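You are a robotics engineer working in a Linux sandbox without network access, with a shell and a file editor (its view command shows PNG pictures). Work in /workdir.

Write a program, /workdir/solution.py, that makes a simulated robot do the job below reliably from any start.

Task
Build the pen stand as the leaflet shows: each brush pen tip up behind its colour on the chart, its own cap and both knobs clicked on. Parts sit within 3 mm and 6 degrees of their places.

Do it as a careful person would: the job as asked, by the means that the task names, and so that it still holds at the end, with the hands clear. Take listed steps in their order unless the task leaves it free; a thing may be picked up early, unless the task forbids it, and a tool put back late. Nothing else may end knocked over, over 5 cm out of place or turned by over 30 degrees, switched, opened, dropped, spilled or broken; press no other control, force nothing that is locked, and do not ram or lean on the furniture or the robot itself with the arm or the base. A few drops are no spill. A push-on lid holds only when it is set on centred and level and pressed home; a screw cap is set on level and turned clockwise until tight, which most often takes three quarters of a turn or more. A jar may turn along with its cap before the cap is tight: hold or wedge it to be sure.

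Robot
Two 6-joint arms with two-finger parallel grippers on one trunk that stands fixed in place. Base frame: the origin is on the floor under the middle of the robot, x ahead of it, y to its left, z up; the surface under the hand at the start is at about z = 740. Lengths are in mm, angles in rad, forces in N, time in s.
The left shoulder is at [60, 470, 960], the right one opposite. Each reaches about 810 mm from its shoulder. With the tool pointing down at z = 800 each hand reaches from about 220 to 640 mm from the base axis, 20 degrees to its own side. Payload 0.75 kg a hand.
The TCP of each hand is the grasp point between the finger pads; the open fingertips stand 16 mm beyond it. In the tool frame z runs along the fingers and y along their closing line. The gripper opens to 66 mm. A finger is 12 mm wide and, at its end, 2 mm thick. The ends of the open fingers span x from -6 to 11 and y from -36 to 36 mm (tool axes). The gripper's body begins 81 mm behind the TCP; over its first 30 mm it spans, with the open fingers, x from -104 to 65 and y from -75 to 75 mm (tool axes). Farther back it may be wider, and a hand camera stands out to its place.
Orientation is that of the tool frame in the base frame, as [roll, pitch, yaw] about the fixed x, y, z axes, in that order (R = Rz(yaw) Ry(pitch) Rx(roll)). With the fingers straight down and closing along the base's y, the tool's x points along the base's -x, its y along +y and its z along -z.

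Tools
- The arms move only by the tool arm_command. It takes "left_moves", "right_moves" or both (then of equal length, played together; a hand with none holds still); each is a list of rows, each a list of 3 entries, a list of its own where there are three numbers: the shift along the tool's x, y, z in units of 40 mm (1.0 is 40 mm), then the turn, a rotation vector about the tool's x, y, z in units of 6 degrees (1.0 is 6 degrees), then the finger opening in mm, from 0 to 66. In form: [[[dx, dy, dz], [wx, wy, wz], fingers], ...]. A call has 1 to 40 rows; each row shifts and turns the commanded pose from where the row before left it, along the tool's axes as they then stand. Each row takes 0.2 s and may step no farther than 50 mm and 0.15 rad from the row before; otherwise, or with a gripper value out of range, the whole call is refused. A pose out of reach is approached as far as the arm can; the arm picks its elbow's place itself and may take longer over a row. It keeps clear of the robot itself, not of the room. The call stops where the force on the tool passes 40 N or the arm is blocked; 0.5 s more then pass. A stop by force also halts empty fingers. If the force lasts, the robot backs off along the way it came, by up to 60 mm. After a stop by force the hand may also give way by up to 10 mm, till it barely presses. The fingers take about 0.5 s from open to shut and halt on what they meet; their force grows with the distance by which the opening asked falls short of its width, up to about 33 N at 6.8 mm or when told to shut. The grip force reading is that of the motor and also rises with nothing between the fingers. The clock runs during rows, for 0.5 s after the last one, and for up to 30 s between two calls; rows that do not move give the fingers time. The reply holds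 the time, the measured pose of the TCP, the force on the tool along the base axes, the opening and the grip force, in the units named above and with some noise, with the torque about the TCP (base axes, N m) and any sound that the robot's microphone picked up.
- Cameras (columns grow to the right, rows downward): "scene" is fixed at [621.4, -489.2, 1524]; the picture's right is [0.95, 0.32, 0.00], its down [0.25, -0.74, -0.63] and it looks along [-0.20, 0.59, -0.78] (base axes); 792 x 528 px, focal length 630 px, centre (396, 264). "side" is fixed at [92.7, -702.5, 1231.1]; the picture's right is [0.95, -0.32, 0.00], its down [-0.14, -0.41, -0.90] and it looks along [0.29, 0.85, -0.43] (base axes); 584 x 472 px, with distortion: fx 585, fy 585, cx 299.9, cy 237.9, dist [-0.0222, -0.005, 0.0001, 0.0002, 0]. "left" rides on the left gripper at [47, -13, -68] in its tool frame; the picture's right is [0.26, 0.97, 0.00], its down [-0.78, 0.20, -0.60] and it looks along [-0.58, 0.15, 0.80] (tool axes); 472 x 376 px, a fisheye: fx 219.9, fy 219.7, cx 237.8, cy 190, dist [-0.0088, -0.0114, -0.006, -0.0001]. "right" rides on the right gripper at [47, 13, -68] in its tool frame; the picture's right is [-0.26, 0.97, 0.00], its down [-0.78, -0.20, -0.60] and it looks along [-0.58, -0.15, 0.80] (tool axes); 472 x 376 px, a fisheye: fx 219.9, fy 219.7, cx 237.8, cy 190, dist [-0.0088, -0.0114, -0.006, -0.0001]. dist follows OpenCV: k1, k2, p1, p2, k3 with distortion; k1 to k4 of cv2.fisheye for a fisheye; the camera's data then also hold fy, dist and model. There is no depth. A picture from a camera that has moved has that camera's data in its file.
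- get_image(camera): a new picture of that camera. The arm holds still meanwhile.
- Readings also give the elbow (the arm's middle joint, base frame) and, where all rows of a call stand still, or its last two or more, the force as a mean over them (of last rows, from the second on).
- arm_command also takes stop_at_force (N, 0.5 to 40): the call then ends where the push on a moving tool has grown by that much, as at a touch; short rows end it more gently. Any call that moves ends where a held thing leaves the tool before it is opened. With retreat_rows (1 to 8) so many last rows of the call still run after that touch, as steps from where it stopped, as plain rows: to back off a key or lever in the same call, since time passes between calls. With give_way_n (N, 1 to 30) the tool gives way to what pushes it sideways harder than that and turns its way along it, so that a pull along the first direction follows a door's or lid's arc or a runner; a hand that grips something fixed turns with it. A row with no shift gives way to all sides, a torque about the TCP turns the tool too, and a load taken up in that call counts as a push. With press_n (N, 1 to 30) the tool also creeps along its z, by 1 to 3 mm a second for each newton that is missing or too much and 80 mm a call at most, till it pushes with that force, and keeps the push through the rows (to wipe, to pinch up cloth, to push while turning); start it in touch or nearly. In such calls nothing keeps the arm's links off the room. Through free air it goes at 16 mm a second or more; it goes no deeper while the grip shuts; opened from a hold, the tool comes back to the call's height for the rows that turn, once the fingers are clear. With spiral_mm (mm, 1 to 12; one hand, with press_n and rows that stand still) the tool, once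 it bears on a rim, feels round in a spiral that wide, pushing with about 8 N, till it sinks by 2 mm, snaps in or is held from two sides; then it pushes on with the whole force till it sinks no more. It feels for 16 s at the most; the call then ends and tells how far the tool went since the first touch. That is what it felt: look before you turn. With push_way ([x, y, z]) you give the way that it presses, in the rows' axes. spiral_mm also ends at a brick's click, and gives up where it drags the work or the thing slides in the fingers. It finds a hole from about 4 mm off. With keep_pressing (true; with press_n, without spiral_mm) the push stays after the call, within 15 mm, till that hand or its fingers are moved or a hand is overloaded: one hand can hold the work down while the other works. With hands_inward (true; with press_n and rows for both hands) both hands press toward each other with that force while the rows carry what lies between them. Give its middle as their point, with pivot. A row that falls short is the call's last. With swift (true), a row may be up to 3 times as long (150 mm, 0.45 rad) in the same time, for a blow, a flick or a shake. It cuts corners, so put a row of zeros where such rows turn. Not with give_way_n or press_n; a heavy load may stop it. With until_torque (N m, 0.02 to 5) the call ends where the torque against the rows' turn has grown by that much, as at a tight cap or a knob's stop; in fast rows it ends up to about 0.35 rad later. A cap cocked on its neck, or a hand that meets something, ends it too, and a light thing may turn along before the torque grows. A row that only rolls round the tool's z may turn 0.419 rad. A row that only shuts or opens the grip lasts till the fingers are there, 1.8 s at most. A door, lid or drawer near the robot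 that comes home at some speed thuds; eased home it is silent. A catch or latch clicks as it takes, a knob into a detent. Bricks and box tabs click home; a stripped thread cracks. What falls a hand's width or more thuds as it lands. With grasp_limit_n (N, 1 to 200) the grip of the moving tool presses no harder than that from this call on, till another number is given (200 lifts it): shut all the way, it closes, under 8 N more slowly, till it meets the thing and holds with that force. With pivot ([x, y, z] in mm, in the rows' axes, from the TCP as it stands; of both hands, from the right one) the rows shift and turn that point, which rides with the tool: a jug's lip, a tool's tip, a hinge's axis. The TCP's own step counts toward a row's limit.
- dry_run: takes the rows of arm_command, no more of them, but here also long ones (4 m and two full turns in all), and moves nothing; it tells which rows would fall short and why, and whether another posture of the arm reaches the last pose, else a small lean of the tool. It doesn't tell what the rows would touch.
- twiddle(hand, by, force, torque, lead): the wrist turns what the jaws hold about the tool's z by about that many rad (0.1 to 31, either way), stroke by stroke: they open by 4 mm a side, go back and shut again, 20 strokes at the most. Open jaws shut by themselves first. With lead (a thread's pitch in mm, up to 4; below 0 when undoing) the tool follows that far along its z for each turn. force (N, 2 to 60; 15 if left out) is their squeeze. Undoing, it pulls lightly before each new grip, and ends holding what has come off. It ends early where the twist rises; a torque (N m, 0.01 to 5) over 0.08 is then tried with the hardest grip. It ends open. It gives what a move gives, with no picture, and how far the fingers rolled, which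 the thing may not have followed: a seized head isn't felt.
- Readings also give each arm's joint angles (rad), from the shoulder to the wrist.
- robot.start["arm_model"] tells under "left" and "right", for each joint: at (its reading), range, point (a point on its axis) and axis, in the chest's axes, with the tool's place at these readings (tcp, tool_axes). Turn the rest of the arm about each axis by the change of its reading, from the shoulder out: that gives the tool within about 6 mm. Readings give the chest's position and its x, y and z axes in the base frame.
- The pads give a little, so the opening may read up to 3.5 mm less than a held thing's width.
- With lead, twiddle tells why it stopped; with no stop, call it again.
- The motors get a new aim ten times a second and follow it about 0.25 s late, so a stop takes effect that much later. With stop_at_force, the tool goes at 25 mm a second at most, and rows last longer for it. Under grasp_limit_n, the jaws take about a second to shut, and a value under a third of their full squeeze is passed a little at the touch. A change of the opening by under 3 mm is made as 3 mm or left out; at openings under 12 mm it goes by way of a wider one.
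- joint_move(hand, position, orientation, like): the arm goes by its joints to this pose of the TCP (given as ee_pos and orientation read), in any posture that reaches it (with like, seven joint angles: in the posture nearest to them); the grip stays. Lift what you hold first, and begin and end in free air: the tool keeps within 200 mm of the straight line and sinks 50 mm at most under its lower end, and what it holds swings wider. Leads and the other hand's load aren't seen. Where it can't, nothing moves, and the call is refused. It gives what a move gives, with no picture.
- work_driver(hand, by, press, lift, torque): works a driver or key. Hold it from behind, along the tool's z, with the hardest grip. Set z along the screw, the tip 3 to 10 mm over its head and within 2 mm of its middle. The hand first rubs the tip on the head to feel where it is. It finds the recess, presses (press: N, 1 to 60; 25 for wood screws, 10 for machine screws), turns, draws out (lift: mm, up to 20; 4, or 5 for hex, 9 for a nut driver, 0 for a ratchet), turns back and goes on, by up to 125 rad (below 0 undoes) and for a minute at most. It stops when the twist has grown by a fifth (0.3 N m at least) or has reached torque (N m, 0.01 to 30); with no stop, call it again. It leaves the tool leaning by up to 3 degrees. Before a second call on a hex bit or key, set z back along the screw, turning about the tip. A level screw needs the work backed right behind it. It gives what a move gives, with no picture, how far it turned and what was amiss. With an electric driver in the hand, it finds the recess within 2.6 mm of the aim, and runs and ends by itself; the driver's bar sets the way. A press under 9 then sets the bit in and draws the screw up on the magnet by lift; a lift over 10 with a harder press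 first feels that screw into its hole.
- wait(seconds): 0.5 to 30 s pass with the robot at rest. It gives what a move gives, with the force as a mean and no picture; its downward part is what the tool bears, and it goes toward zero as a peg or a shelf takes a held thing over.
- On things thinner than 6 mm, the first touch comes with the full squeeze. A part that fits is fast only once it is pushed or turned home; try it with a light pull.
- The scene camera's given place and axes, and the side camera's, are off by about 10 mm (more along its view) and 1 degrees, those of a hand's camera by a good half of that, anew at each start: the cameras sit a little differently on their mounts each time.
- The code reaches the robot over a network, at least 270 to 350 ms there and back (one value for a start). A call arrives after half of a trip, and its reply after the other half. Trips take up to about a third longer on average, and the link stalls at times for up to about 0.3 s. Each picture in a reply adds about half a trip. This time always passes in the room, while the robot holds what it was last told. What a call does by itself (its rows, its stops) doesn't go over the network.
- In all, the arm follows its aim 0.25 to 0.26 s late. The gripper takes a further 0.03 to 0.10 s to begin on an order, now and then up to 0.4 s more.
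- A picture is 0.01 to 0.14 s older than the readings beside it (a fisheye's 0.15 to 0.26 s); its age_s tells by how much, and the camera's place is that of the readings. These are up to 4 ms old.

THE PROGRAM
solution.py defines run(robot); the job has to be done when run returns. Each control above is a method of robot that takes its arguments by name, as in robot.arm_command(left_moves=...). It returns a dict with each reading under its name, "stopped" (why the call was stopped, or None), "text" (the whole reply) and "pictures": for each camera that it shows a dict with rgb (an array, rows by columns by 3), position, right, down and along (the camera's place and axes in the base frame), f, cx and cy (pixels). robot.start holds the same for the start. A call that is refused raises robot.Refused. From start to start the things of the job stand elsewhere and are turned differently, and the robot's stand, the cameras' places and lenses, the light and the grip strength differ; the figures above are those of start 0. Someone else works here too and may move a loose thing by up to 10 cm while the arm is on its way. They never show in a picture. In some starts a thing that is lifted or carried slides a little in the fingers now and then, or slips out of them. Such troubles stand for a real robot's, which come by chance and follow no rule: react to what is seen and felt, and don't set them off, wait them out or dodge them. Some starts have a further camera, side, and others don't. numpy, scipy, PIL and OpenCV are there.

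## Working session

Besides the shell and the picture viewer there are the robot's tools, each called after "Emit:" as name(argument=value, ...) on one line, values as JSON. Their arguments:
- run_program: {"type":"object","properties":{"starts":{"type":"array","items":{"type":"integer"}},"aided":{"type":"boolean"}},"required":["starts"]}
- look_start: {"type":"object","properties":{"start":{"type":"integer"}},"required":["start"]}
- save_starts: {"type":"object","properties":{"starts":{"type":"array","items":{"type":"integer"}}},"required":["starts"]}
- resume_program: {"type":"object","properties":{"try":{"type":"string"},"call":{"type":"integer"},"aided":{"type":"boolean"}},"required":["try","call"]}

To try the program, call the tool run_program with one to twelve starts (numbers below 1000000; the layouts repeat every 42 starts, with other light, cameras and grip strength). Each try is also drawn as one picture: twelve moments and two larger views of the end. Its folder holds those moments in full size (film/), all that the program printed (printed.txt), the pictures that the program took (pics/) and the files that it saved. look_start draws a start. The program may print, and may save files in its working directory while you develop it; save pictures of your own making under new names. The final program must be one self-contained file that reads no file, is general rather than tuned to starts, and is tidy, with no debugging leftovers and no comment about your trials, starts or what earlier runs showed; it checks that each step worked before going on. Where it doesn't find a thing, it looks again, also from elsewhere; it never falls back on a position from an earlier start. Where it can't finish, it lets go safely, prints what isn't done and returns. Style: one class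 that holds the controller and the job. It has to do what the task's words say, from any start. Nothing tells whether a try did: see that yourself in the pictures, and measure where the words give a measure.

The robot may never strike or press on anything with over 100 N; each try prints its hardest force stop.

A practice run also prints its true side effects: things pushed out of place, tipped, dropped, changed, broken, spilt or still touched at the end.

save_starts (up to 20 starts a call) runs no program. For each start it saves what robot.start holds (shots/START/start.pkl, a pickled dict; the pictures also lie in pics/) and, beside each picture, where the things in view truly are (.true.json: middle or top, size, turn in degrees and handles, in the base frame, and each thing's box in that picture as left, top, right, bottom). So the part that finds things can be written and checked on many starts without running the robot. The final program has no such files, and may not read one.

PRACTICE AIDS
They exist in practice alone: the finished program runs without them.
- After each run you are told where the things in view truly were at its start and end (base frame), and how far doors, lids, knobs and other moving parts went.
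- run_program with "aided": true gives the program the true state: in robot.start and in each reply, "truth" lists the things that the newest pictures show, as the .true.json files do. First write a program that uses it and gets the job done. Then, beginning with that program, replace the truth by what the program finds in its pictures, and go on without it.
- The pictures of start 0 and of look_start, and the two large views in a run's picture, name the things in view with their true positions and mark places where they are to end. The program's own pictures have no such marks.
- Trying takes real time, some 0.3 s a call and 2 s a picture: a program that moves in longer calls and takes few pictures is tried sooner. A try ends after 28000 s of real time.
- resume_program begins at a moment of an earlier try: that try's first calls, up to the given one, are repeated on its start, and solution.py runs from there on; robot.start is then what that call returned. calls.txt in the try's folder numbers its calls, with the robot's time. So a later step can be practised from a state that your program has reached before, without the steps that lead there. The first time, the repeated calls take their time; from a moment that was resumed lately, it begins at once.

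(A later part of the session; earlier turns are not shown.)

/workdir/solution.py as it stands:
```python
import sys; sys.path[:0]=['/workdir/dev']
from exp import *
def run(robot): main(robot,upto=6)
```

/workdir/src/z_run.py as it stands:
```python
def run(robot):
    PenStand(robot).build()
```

```bash
cd /workdir && ls && wc -l src/* && cat /tmp/find.txt; cat build.py
```

```text
__pycache__
build.py
dev
pics
runs
shots
solution.py
src
start0
util.py
v
  193 src/a_geometry.py
  314 src/b_shapes.py
  160 src/c_pictures.py
  235 src/d_filter.py
  186 src/e_motion.py
  156 src/f_find.py
  128 src/g_plan.py
  189 src/h_work.py
  130 src/i_job.py
    2 src/z_run.py
 1693 total
start0|14|dec 0.9+0.7|cha 0.8+0.7|red 0.9+0.8 !4|ora 0.9+0.7 !4|yel 0.9+0.7|gre 0.8+0.8|blu 0.9+0.7 !4|pur 0.9+0.7 !4|pin 0.9+0.7 !37|pil 0.9+0.8|pil 0.9+0.8|kno 0.9+1.2|kno 0.9+1.2|red 0.8+0.7|ora 0.4+0.6 !99|yelL 0.9+0.7|gre 0.9+0.7|blu 0.9+0.7|pur 0.9+0.7|pinL 0.8+0.7
start11|12|dec 0.9+0.4|cha 0.8+0.9|red 0.9+0.7|ora 0.9+0.4 !4|yel 0.9+0.5 !4|gre 0.9+0.8|blu 0.9+0.8|pur 0.9+0.8|pin 0.9+0.4 !35|pil 0.9+0.7|pil 0.9+0.7 !4|kno 0.9+0.9|kno 0.9+0.8|red 0.9+0.7|ora 0.9+0.8 !5|yel 0.9+0.7|gre 0.9+0.8|blu 0.9+0.8|pur 0.9+0.7|pinL 0.7+0.7
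start14|13|dec 0.9+0.7|cha 0.8+0.8|red 0.9+0.7|ora 0.9+0.5 !4|yel 0.9+0.7|gre 0.7+0.8|blu 0.8+0.7 !4|pur 0.9+0.7|pin 0.9+0.7|pil 0.9+0.8 !4|pil 0.9+0.8 !4|kno 0.9+1.1|kno 0.9+1.1|red 0.9+0.7|oraL 0.9+0.7|yel 0.9+0.7|gre 0.9+0.8|blu 0.9+0.7|pur 0.9+0.7|pin 0.8+0.7
start19|13|dec 0.9+0.3|cha 0.7+0.9|red 0.8+0.6|ora 0.9+0.3 !4|yel 0.5+0.5 !99|gre 0.9+0.7 !5|blu 0.9+0.7 !4|pur 0.8+0.7|pin 0.8+0.4|pil 0.9+0.7|pil 0.9+0.6|kno 0.9+0.8|kno 0.9+0.8|redL 0.9+0.8|ora 0.9+0.6 !4|yelL 0.9+0.8|gre 0.9+0.7|blu 0.9+0.7|pur 0.9+0.8|pin 0.9+0.6
start24|12|dec 0.9+0.5|cha 0.7+0.9|red 0.8+0.7 !4|ora 0.9+0.4 !4|yel 0.9+0.5|gre 0.9+0.8 !4|blu 0.8+0.8 !4|pur 0.8+0.8 !4|pin 0.9+0.6 !4|pil 0.8+0.8 !5|pil 0.9+0.7|kno 0.9+1.0|kno 0.9+0.9|red 0.9+0.7 !4|ora 0.9+0.6 !4|yelL 0.9+0.8|gre 0.9+0.8|blu 0.9+0.7|pur 0.9+0.8|pin 0.9+0.7
start27|12|dec 0.9+0.7|cha 0.8+0.7|red 0.9+0.8|ora 0.8+0.7|yel 0.9+0.8 !4|gre 0.9+0.8 !5|blu 0.7+0.8 !6|pur 0.9+0.8|pin 0.8+0.7|pil 0.9+0.8|pil 0.9+0.8|kno 0.9+1.2|kno 0.9+1.2|red 0.9+0.7|ora 0.9+0.7 !5|yel 0.8+0.6|gre 0.9+0.7|blu 0.9+0.6|pur 0.9+0.6|pinL 0.8+0.6
start3|13|dec 0.9+0.5|cha 0.8+0.8|red 0.8+0.7|ora 0.9+0.4|yel 0.9+0.7 !4|gre 0.9+0.7|blu 0.9+0.7|pur 0.9+0.8 !4|pin 0.9+0.6|pil 0.9+0.7 !4|pilL 0.7+0.8 !724|kno 0.9+1.1 !4|kno 0.9+1.1 !4|red 0.9+0.7 !5|ora 0.8+0.6 !4|yel 0.9+0.7|greL 0.9+0.7|blu 0.9+0.8|pur 0.9+0.8|pin 0.8+0.7
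start30|13|dec 0.9+0.6|cha 0.8+0.9|red 0.9+0.6|ora 0.6+0.6 !73|yel 0.9+0.6|gre 0.9+0.7 !4|blu 0.8+0.6 !4|pur 0.9+0.7|pin 0.9+0.5|pil 0.9+0.7|pil 0.9+0.7|kno 0.9+1.1|kno 0.9+1.1|red 0.9+0.7|ora 0.8+0.7 !4|yel 0.9+0.6|greL 0.9+0.8|blu 0.9+0.6|pur 0.9+0.7|pin 0.5+0.8 !99
start5|13|dec 0.9+0.7|cha 0.8+0.8|red 0.9+0.7|ora 0.5+0.5 !99|yel 0.9+0.6|gre 0.9+0.8 !5|blu 0.9+0.7 !5|pur 0.9+0.8 !4|pin 0.9+0.5 !5|pil 0.9+0.8 !5|pil 0.9+0.7 !4|kno 0.9+1.1 !4|kno 0.9+1.1 !5|red 0.9+0.8 !4|ora 0.9+0.7 !5|yel 0.9+0.6|gre 0.9+0.8|blu 0.9+0.7|pur 0.9+0.7|pinL 0.9+0.5
start9|12|dec 0.9+0.5|cha 0.8+0.9|red 0.9+0.7|ora 0.9+0.6|yel 0.9+0.7 !4|gre 0.9+0.8|blu 0.9+0.8 !4|pur 0.9+0.8|pin 0.9+0.7|pilL 0.9+0.7|pil 0.9+0.7|kno 0.9+1.1|kno 0.9+1.1|red 0.9+0.8|oraL 0.9+0.9|yel 0.9+0.7|gre 0.9+0.8|blu 0.9+0.8|pur 0.9+0.8|pin 0.9+0.7
import glob,sys
s=''.join(open(f).read() for f in sorted(glob.glob('/workdir/src/[a-y]_*.py')))
s=s.rstrip('\n')+'\n\n\n'+open('/workdir/src/z_run.py').read()
open('/workdir/dev/core.py','w').write(s)
if len(sys.argv)>1: open('/workdir/solution.py','w').write(s)
print(len(s.splitlines()),'lines')
```

```bash
cd /workdir && cat src/a_geometry.py src/b_shapes.py
```

```text
"""Builds the pen stand with two arms, guided by the two hand cameras.

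Models of the parts are fitted to the edges in the pictures. One Kalman filter
holds the places of all parts along with the errors of the joints and of the
camera mounts, so the robot calibrates itself while it works. Lengths are in mm,
poses are 4 x 4 matrices, and a small motion is a shift followed by a rotation
vector, both in the axes of the thing that moves.
"""
from functools import lru_cache
from itertools import product
from types import SimpleNamespace

import cv2
import numpy as np
from numpy import radians
from numpy.linalg import inv, norm
from scipy.linalg import block_diag
from scipy.spatial import ConvexHull
from scipy.spatial.transform import Rotation

TABLE = 740.0
HANDS = ("left", "right")
OTHER = {"left": "right", "right": "left"}
SIDE = {"left": -1.0, "right": 1.0}
OPEN = 66.0


class Record(SimpleNamespace):
    """A bag of values that equals only itself."""
    __eq__, __ne__, __hash__ = object.__eq__, object.__ne__, object.__hash__


class Trouble(Exception):
    """A step did not work out."""


class Lost(Trouble):
    """A part is not where it was thought to be."""

    def __init__(self, part):
        super().__init__(f"the {part.name} is not where it should be")
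        self.part = part


# ---------------------------------------------------------------- poses

def frame(axes=np.eye(3), origin=(0, 0, 0)):
    pose = np.eye(4)
    pose[:3, :3], pose[:3, 3] = axes, origin
    return pose


def shift(x=0.0, y=0.0, z=0.0):
    return frame(origin=(x, y, z))


def turn(axis, angle):
    i, j = {"x": (1, 2), "y": (2, 0), "z": (0, 1)}[axis]
    pose = np.eye(4)
    pose[i, i] = pose[j, j] = np.cos(angle)
    pose[j, i], pose[i, j] = np.sin(angle), -np.sin(angle)
    return pose


def motion(step):
    return frame(cv2.Rodrigues(np.array(step[3:], float))[0], step[:3])


def between(a, b):
    """The motion that takes pose a to pose b."""
    step = inv(a) @ b
    return np.r_[step[:3, 3], Rotation.from_matrix(step[:3, :3]).as_rotvec()]


def adjoint(pose):
    """Carries a small motion from the axes of a pose to those it is given in."""
    x, y, z = pose[:3, 3]
    out = block_diag(pose[:3, :3], pose[:3, :3])
    out[:3, 3:] = np.array([[0, -z, y], [z, 0, -x], [-y, x, 0]]) @ pose[:3, :3]
    return out


def apply(pose, points):
    return np.asarray(points) @ pose[:3, :3].T + pose[:3, 3]


def unit(vectors):
    return vectors / (norm(vectors, axis=-1, keepdims=True) + 1e-12)


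def spread(mm, degrees):
    """Standard deviations of a pose, one or three for the shift and for the turn."""
    return np.r_[np.ones(3) * mm, np.ones(3) * radians(degrees)]


# ---------------------------------------------------------------- the arms

UPPER_ARM, FOREARM, WRIST_TO_TCP, ELBOW_BEND = 305.9, 300.0, 199.7, 0.197
LOWEST = np.array([-3.0, -1.75, 0.1, -2.9, 0.25, -2.9])
HIGHEST = np.array([3.0, 1.19, 3.0, 2.9, 2.1, 2.9])
REACH = 596.0
STIFFNESS = 1000 * np.array([280, 280, 220, 120, 140, 100])  # N mm per rad


def shoulder(hand):
    return np.array([60.0, -470.0 * SIDE[hand], 960.0])


def links(hand, q):
    """The frames at the six joints, and the tool's pose."""
    side = SIDE[hand]
    steps = (shift(*shoulder(hand)) @ turn("z", side * q[0]),
             turn("y", q[1] + ELBOW_BEND),
             shift(z=UPPER_ARM) @ turn("y", q[2] - ELBOW_BEND),
             shift(z=FOREARM) @ turn("z", side * q[3]),
             turn("y", q[4]), turn("z", side * q[5]), shift(z=WRIST_TO_TCP))
    frames = [steps[0]]
    for step in steps[1:]:
        frames.append(frames[-1] @ step)
    return frames


def forward(hand, q):
    return links(hand, q)[-1]


def jacobian(hand, q):
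    """The tool's small motion for a turn of each joint."""
    *joints, tool = links(hand, q)
    up, across = np.array([0, 0, 0, 0, 0, SIDE[hand]]), np.array([0, 0, 0, 0, 1, 0])
    back = inv(tool)
    return np.array([adjoint(back @ joint) @ axis for joint, axis in
                     zip(joints, (up, across, across, up, across, up))]).T


def inverse(hand, tool, reach=REACH):
    """Joint angles for a pose of the tool, or None if there are none."""
    side = SIDE[hand]
    x, y, z = wrist = tool[:3, 3] - WRIST_TO_TCP * tool[:3, 2] - shoulder(hand)
    span = norm(wrist)
    if not 170 < span < reach:
        return None
    heading, pitch = np.arctan2(y, x), np.arctan2(np.hypot(x, y), z)
    excess = UPPER_ARM ** 2 - FOREARM ** 2
    upper = pitch - np.arccos((span ** 2 + excess) / (2 * UPPER_ARM * span)) - ELBOW_BEND
    lower = pitch + np.arccos((span ** 2 - excess) / (2 * FOREARM * span))
    m = (turn("z", heading) @ turn("y", lower)).T @ tool
    q = np.array([side * heading, upper, lower - upper, side * np.arctan2(m[1, 2], m[0, 2]),
                  np.arccos(np.clip(m[2, 2], -1, 1)), side * np.arctan2(m[2, 1], -m[2, 0])])
    slack = 0.1 * (reach > REACH)
    return q if (q > LOWEST - slack).all() and (q < HIGHEST + slack).all() else None


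def approach(hand, q, tool):
    """Joint angles near q that bring the tool to a pose near its own, as far as they can."""
    weights = 1 / spread(1, 0.5)
    for _ in range(4):
        slopes = jacobian(hand, q) * weights[:, None]
        wanted = between(forward(hand, q), tool) * weights
        step = np.linalg.solve(slopes.T @ slopes + 30 * np.eye(6), slopes.T @ wanted)
        q = q + np.clip(step, -0.1, 0.1)
        q[2] = max(q[2], ELBOW_BEND + 0.15)
    return q


def play(hand, q):
    """Where the joints come to rest from their aim after turning forward, and backward."""
    frames = links(hand, q)
    load = np.hypot(*(np.mean([frames[k][:2, 3] for k in (2, 3, 6)], 0) - shoulder(hand)[:2]))
    sag = radians([0, load / 340 - 0.6, 0, 0, 0.15, 0])
    friction = radians([0.12, load / 690 + 0.22, 0.36, 0.12, 0.15, 0.12])
    return np.array([sag - friction, sag + friction])


def pointing(heading, lean, roll=0.0):
    """The tool leaning from straight down toward a heading, all in degrees."""
    return (turn("z", radians(heading)) @ turn("y", radians(180 - lean))
            @ turn("z", radians(roll)))


def rest_posture(hand):
    return inverse(hand, shift(340, -330 * SIDE[hand], 1000) @ pointing(0, 10))


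def subdivided(hand, a, b, pace):
    """Postures from after a up to b, no farther apart than one row may step."""
    probes = [forward(hand, q) for q in np.linspace(a, b, 5)]
    steps = np.array([between(*pair) for pair in zip(probes, probes[1:])])
    count = max(4 * norm(steps[:, :3], axis=1).max() / pace, abs(b - a).max() / 0.18,
                4 * norm(steps[:, 3:], axis=1).max() / 0.125)
    return np.linspace(a, b, int(count) + 2)[1:]


# ---------------------------------------------------------------- materials

COLOURS = ("red", "orange", "yellow", "green", "blue", "purple", "pink")
PAINT = {"red": (215, 45, 40), "orange": (240, 135, 40), "yellow": (240, 215, 55),
         "green": (60, 165, 65), "blue": (40, 100, 205), "purple": (130, 55, 185),
         "pink": (240, 125, 185)}

# For each material, the mix of red, green and blue that drops across its outline.
TINT = {name: unit(np.array(rgb) - np.mean(rgb)) for name, rgb in PAINT.items()}
TINT.update(cream=np.array([0.5, 0.4, 0.1]), tan=np.array([0.7, 0.0, -0.9]),
            white=np.array([0.0, 0.3, 0.7]), black=np.array([-1.0, -0.2, 0.5]),
            dark=np.array([-0.5, -0.3, -0.2]))
# Other materials are also told by any change of colour, as shade may darken them.
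BY_TINT_ALONE = ("cream", "dark")

# Least and greatest hue in degrees and least and greatest saturation: first as the
# material is, then as it comes out where the picture is overexposed.
HUES = {"red": ((-9, 8, 0.5, 1), (-15, 12, 0.35, 1)),
        "orange": ((19, 35, 0.65, 1), (24, 60, 0.35, 1)),
        "yellow": ((45, 64, 0.5, 1), (52, 72, 0.25, 1)),
        "green": ((105, 145, 0.35, 1), (105, 150, 0.3, 1)),
        "blue": ((205, 232, 0.45, 1), (190, 230, 0.35, 1)),
        "purple": ((255, 288, 0.35, 1), (255, 292, 0.3, 1)),
        "pink": ((308, 340, 0.25, 0.6), (295, 340, 0.14, 0.6)),
        "tan": ((27, 44, 0.33, 0.62), (32, 65, 0.16, 0.55)),
        "brown": ((10, 27, 0.25, 0.62), (15, 30, 0.2, 0.4))}


# ---------------------------------------------------------------- shapes

def oblong(x0, x1, y0, y1, z):
    return np.array([(x0, y0, z), (x1, y0, z), (x1, y1, z), (x0, y1, z)], float)


def ring(radius, z, count=10):
    angles = np.arange(count) * 2 * np.pi / count
    return np.c_[radius * np.cos(angles), radius * np.sin(angles), np.full(count, z)]


def block(x0, x1, y0, y1, z0, z1):
    return oblong(x0, x1, y0, y1, z0), oblong(x0, x1, y0, y1, z1)


def drum(radius, z0, z1, top_radius=None):
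    return ring(1.03 * radius, z0), ring(1.03 * (top_radius or radius), z1)


def solid(*pieces, pitch=7.0):
    """Convex pieces, each between two polygons, as planes and as points on their edges."""
    planes, cloud = [], []
    for low, high in pieces:
        planes.append(np.unique(ConvexHull(np.r_[low, high]).equations.round(4), axis=0))
        for a, b in zip(np.r_[low, low, high],
                        np.r_[high, np.roll(low, 1, 0), np.roll(high, 1, 0)]):
            cloud.append(np.linspace(a, b, int(norm(b - a) / pitch) + 1, endpoint=False))
    return Record(planes=planes, cloud=np.unique(np.vstack(cloud), axis=0))


def gather(posed):
    """Joins (solid, pose) pairs into one solid with its planes in one table."""
    planes, cloud = [], []
    for body, pose in posed:
        back = inv(pose)
        planes += [piece @ back for piece in body.planes]
        cloud.append(apply(pose, body.cloud))
    return Record(planes=planes, cloud=np.vstack(cloud), table=np.vstack(planes),
                  starts=np.cumsum([0] + [len(piece) for piece in planes[:-1]]))


def distance(points, body):
    """How far each point at least lies from a gathered solid; below 0 inside."""
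    heights = np.float32(body.table) @ np.float32(np.c_[points, np.ones(len(points))].T)
    ends = np.r_[body.starts[1:], len(heights)]
    return np.min([heights[a:b].max(0) for a, b in zip(body.starts, ends)], 0)


def hidden(eye, points, body):
    """Which points a gathered solid hides from the eye."""
    rays = points - eye
    rays *= 1 - 2.5 / norm(rays, axis=1, keepdims=True)
    height = (body.table @ np.r_[eye, 1])[:, None]
    slope = body.table[:, :3] @ rays.T + 1e-9
    crossing = -height / slope
    enter = np.maximum.reduceat(np.where(slope < 0, crossing, 0), body.starts)
    leave = np.minimum.reduceat(np.where(slope > 0, crossing, 1), body.starts)
    return (np.maximum(enter, 0) < np.minimum(leave, 1)).any(0)


def line(a, b, outward, material, pitch=2.5):
    """Samples of an edge: points, tangents, the way out of the material, the material."""
    a, b = np.array(a, float), np.array(b, float)
    count = int(np.clip(norm(b - a) / pitch, 1, 36))
    points = a + (b - a) * (np.arange(count)[:, None] + 0.5) / count
    return points, np.tile(unit(b - a), (count, 1)), np.tile(outward, (count, 1)), material


def hole(x, y, z, radius):
    inward = -ring(1, 0, 16)
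    return (x, y, z) - radius * inward, np.cross((0, 0, 1), inward), inward, "cream"


def turned_edges(profile, eye):
    """What shows of a turned part: its outline and the borders of its colours."""
    faces = [(np.array(a[:2], float), np.array(b[:2], float), a[2])
             for a, b in zip(profile, profile[1:])]
    around, up = ring(1, 0, 24), np.array([0.0, 0, 1])
    ways = [unit(b - a) for a, b, _ in faces]
    seen = [way[1] * (around @ eye - a[0]) - way[0] * (eye[2] - a[1]) > 0
            for way, (a, _, _) in zip(ways, faces)]
    edges = []
    for k, (a, b, material) in enumerate(faces):
        dr, dz = ways[k]
        cosine = (a[0] + dr * (eye[2] - a[1]) / max(dz, 1e-6)) / np.hypot(*eye[:2])
        if abs(cosine) < 1 and norm(b - a) > 3:
            for angle in np.arctan2(eye[1], eye[0]) + np.arccos(cosine) * np.array([-1, 1]):
                out = np.array([np.cos(angle), np.sin(angle), 0])
                edges.append(line(a[0] * out + a[1] * up, b[0] * out + b[1] * up,
                                  dz * out - dr * up, material, 2.0))
        for step, (radius, z) in ((-1, a), (1, b)):
            if radius > 2:
                j = k + step
                convex = step * (dr * ways[j][1] - dz * ways[j][0]) > 0
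                border = material in COLOURS and faces[j][2] != material
                out = around[seen[k] & np.where(seen[j], border, convex)]
                edges.append((radius * out + z * up, np.cross(up, out),
                              step * (dr * out + dz * up), material))
    return edges


def turned(profile, *pieces, **more):
    """A round part. Its profile lists (radius, height, material up to the next entry)."""
    return Record(edges=lambda eye: turned_edges(profile, eye), solid=solid(*pieces),
                  round=True, **more)


def plate(length, width, low, high, material, marks, **more):
    """A flat part, seen by the outline of its top and by the marks on that."""
    corners = oblong(-length / 2, length / 2, -width / 2, width / 2, high)

    def edges(eye):
        found = list(marks)
        for a, b in zip(corners, np.roll(corners, -1, 0)):
            way = unit(b - a)
            out = np.cross(way, (0, 0, 1))
            found.append(line(a + 5 * way, b - 5 * way, out,
                              "cream" if out @ (eye - a) > 0 else material, 5.0))
        return found if eye[2] > high + 10 else []

    body = solid(block(-length / 2, length / 2, -width / 2, width / 2, low, high))
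    return Record(edges=edges, solid=body, round=False, **more)


def chart_edges(eye):
    y = 1.5 * np.sign(eye[1])
    found = [line((-109, -y, 40), (109, -y, 40), (0, -y, 1), "cream", 5.0),
             line((-109, y, 0), (109, y, 0), (0, 0, -1), "cream", 5.0)]
    found += [line((x, y, 3), (x, y, 37), (x, 0, 0), "cream") for x in (-112, 112)]
    for x, colour in zip(PEN_X, COLOURS if y < 0 else ()):
        for s in (-1, 1):
            found += [line((x - 9, y, 26 + 9 * s), (x + 9, y, 26 + 9 * s), (0, 0, s), colour, 4),
                      line((x + 12 * s, y, 20), (x + 12 * s, y, 32), (s, 0, 0), colour, 4)]
    return found


def spots(material, weight, points):
    """Points that tell a part by showing a material (weight above 0) or not showing it."""
    return material, weight, np.array(points, float)


def grips(width, places, leans, depths=(4, 10)):
    """Poses of the tool on a part: at places (x, z, cost), leaning from its upright."""
    return [Record(pose=shift(x, 0, z) @ pointing(0, lean, roll) @ shift(-2.5, 0, -depth),
                   width=width, slack=0, cost=cost + 0.05 * depth + (lean / 75) ** 2 + roll / 400)
            for (x, z, cost), lean, roll, depth in product(places, leans, (0, 180), depths)]


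def nudges(height):
    """Poses of the tool with the lowest corner of its shut fingertips on top of a part."""
    return [Record(pose=shift(z=height) @ pointing(0, lean, roll) @ shift(-corner, 0, -15),
                   width=0, slack=0, cost=(lean / 50) ** 2 + roll / 400)
            for lean in range(10, 80, 10) for roll, corner in ((0, 7), (180, 0))]


def column(z0, z1, count=4):
    return np.linspace((0, 0, z0), (0, 0, z1), count)


def sleeve(radius, z0, z1):
    return np.vstack([ring(radius, z, 4) for z in np.linspace(z0, z1, 3)])


# The foot's frame lies in the middle of its top: x along the holes, the slot toward -y.
PEN_X = 32.0 * np.arange(-3, 4)
PILLAR_X = (-130.0, 130.0)
ROW_Y, SLOT_Y = 8.0, -26.0
HOLE_DEPTH, DECK_Z, DECK_THICKNESS = 12.0, 40.0, 8.0
LYING = turn("y", np.pi / 2)

FOOT = plate(
    294, 76, -24, 0, "cream",
    [hole(x, ROW_Y, 0, 7.5) for x in PEN_X] + [hole(x, ROW_Y, 0, 5) for x in PILLAR_X]
    + [line((-110, SLOT_Y + 1.8 * s, 0), (110, SLOT_Y + 1.8 * s, 0), (0, -s, 0), "cream", 8)
       for s in (-1, 1)],
    spots=[spots("cream", 1, [(x, y, 0) for x in 32 * np.arange(-3.5, 4) for y in (-12, 8, 30)]
                 + [(x, y, 0) for x in (-141, 141) for y in (-28, -10, 28)]),
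           spots("cream", -0.5, [(x, ROW_Y, 0) for x in (*PEN_X, *PILLAR_X)]),
           spots("cream", -0.5, [(x, y, 0) for x in (-154, 154) for y in (-25, 0, 25)]
                 + [(x, y, 0) for x in PEN_X for y in (-45, 45)])],
    rests=[shift(z=24)], rack=None)
DECK = plate(
    290, 32, 0, 8, "tan",
    [hole(x, 0, 8, 7.6) for x in PEN_X] + [hole(x, 0, 8, 4.4) for x in PILLAR_X],
    spots=[spots("tan", 1, [(x, y, 8) for x in (*32 * np.arange(-3.5, 4), -140, 140)
                            for y in (-10, 0, 10)]),
           spots("tan", -0.5, [(x, y, 8) for x in PEN_X for y in (-26, 26)]),
           spots("tan", -0.5, [(x, 0, 8) for x in (*PEN_X, -154, 154, -160, 160)])],
    rests=[shift(z=12)], entry=19.5, snap=0,
    rack=solid(block(-82, -68, -25, 25, -12, 0), block(68, 82, -25, 25, -12, 0),
               block(-68, 68, -8, 8, -12, 0)),
    grips=grips(32, [(x, 4, (x / 70) ** 2) for x in (0, -25, 25, -50, 50, -102, 102)],
                range(-54, 55, 9), (4, 9)))
CHART = Record(
    edges=chart_edges, solid=solid(block(-112, 112, -1.5, 1.5, 0, 40)), round=False,
    spots=[spots(colour, 1 / 7, [(x + dx, -1.5, 26) for dx in (-6, 0, 6)])
           for x, colour in zip(PEN_X, COLOURS)],
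    rests=[shift(z=5)], entry=6, snap=0,
    rack=solid(block(-119, 119, -17, 17, -5, 11)),
    grips=grips(3, [(x, 35, (x / 90) ** 2) for x in (0, -35, 35, -70, 70, -100, 100)],
                range(-48, 49, 8), (9,)))
PILLAR = turned(
    [(0, 0, "tan"), (4.6, 0, "tan"), (4.6, 12, "tan"), (9, 12, "tan"), (9, 52, "tan"),
     (4, 52, "tan"), (4, 69.5, "tan"), (2.5, 71.5, "tan"), (0, 71.5, None)],
    drum(4.6, 0, 12), drum(9, 12, 52), drum(4, 52, 71.5),
    spots=[spots("tan", 1, column(14, 62, 5)), spots("tan", -1, sleeve(19, 16, 60))],
    rests=[shift(), shift(z=9) @ LYING], entry=12, snap=0, rack=None,
    grips=grips(18, [(0, 36, 0), (0, 45, 0.4)], (0, 15, 27, 38, 48, 56, 64, 76, 90))
    + grips(8, [(0, 62, 2)], (38, 48, 56, 64, 72)))
KNOB = turned(
    [(0, 0, "black"), (9.5, 0, "black"), (9.5, 13, "black"), (8.4, 16, "black"),
     (5.5, 18, "black"), (0, 18, None)], drum(9.5, 0, 18),
    spots=[spots("black", 1, np.r_[ring(5, 6, 4), ring(4, 12, 4)]),
           spots("black", -1, ring(18, 9, 8)), spots("brown", 0.4, ring(19, 0, 8))],
    rests=[shift(z=16), shift(), shift(z=9.5) @ LYING], entry=12, snap=3,
    rack=None, nudges=nudges(18),
    grips=grips(19, [(0, 9, 0)], (0, 15, 25, 35, 43, 50), (7, 10)))
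PEN = {colour: turned(
    [(0, 0, colour), (6, 0, colour), (7, 1, colour), (7, 13, "white"), (7, 85, colour),
     (7, 112, "white"), (5.8, 112, "white"), (5.8, 119, "white"), (2.5, 128, colour),
     (0.5, 137, colour), (0, 137, None)], drum(7, 0, 112), drum(5.8, 112, 137, 1.5),
    spots=[spots(colour, 0.6, column(89, 108)), spots(colour, 0.4, column(4, 9, 2)),
           spots(colour, -0.6, column(25, 73)), spots(colour, -0.4, sleeve(15, 90, 108))],
    rests=[shift(z=18.5) @ LYING, shift(z=7) @ LYING], entry=60, snap=0,
    rack=solid(block(12.5, 18.5, -22, 22, 10, 106), block(2, 18.5, -22, 22, 14, 23),
               block(2, 18.5, -22, 22, 93, 102)),
    grips=grips(14, [(0, 33, 0.3), (0, 56, 0), (0, 80, 0.2), (0, 100, 0)],
                (20, 33, 45, 53, 60, 68, 78, 90, 105, 120), (7, 11))) for colour in COLOURS}
CAP = {colour: turned(
    [(0, 0, colour), (8.5, 0, colour), (8.5, 36, colour), (0, 36, None)], drum(8.5, 0, 36),
    spots=[spots(colour, 1, column(5, 31)), spots(colour, -0.6, sleeve(17, 6, 30)),
           spots(colour, -0.4, [(0, 0, -12), (0, 0, 48)])],
    rests=[shift(z=10), shift(), shift(z=18.5) @ LYING, shift(z=8.5) @ LYING], entry=25,
    snap=5, rack=None, nudges=nudges(36),
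    grips=grips(17, [(0, 24, 0), (0, 30, 0.2)], (0, 15, 27, 38, 48, 56, 64, 76, 90), (6, 10)))
    for colour in COLOURS}
PEG = solid(block(-20, 20, -21, 21, 0, 10), drum(5.5, 10, 23))
KNOB_RACK = solid(block(-27, 87, -57, 57, -16, 0))
# The chart is let go halfway in and leaning off the deck, which leaves room for a finger.
CHART_ENTRY = shift(z=HOLE_DEPTH) @ turn("x", radians(3)) @ shift(z=-6)


@lru_cache(maxsize=None)
def gripper(opening, whole=True, fingers=True):
    """The solid of a hand in its tool frame, with or without its body and its fingers."""
    sections = [oblong(-1.5, 8.5, 0, 2, 15), oblong(-18, 17.6, 4, 21.7, -30),
                oblong(-30, 28, 7, 34, -62)]
    pieces = []
    for side in (-1, 1):
        cuts = [(section + (0, opening / 2, 0)) * (1, side, 1) for section in sections]
        pieces += zip(cuts, cuts[1:])
    reach = opening / 2 + 34
    body = (block(-30, 27, -reach, reach, -80, -62), block(-37, 32, -75, 75, -110, -79),
            block(-110, -37, -28, 28, -140, -92), block(32, 63, -28, 28, -105, -70),
            block(-40, 35, -38, 38, -225, -110))
    return solid(*pieces * fingers, *body * whole, pitch=10.0 if whole else 4.0)


def finger_edges(opening):
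    """The sharp edges of a hand's own fingers, as its camera sees them."""
    found = []
    for side in (-1, 1):
        def at(x, y, z):
            return x, side * (opening / 2 + y), z
        found += [line(at(8.7, 2.3, 14), at(16.5, 19.5, -25), (0, side, 0), "dark", 1.5),
                  line(at(-1.8, -0.07, 13.6), at(-21.3, 5.47, -40), (0, -side, 0), "dark", 2),
                  line(at(-0.5, -0.15, 14.65), at(7.5, -0.06, 14.87), (0, -side, 0), "dark", 1)]
    return found


def clearance(body, pose, scene):
    """The gap between a gathered solid at a pose and a gathered scene with the table."""
    cloud = apply(pose, body.cloud)
    low, high = cloud.min(0) - 30, cloud.max(0) + 30
    near = scene.cloud[((scene.cloud > low) & (scene.cloud < high)).all(1)]
    gap = min(cloud[:, 2].min() - TABLE, distance(cloud, scene).min())
    return min(gap, distance(apply(inv(pose), near), body).min(initial=30))


def resting_error(shape, pose, mm, degrees):
    """How far a part that rests on something may be off a pose, in its own axes."""
    if pose[2, 2] > 0.8:
        return spread((mm, mm, 1.5), (1, 1, 0 if shape.round else degrees / 2))
    return spread((2, 1.5 * mm, mm), (1.5 * degrees, 2, 0))
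```

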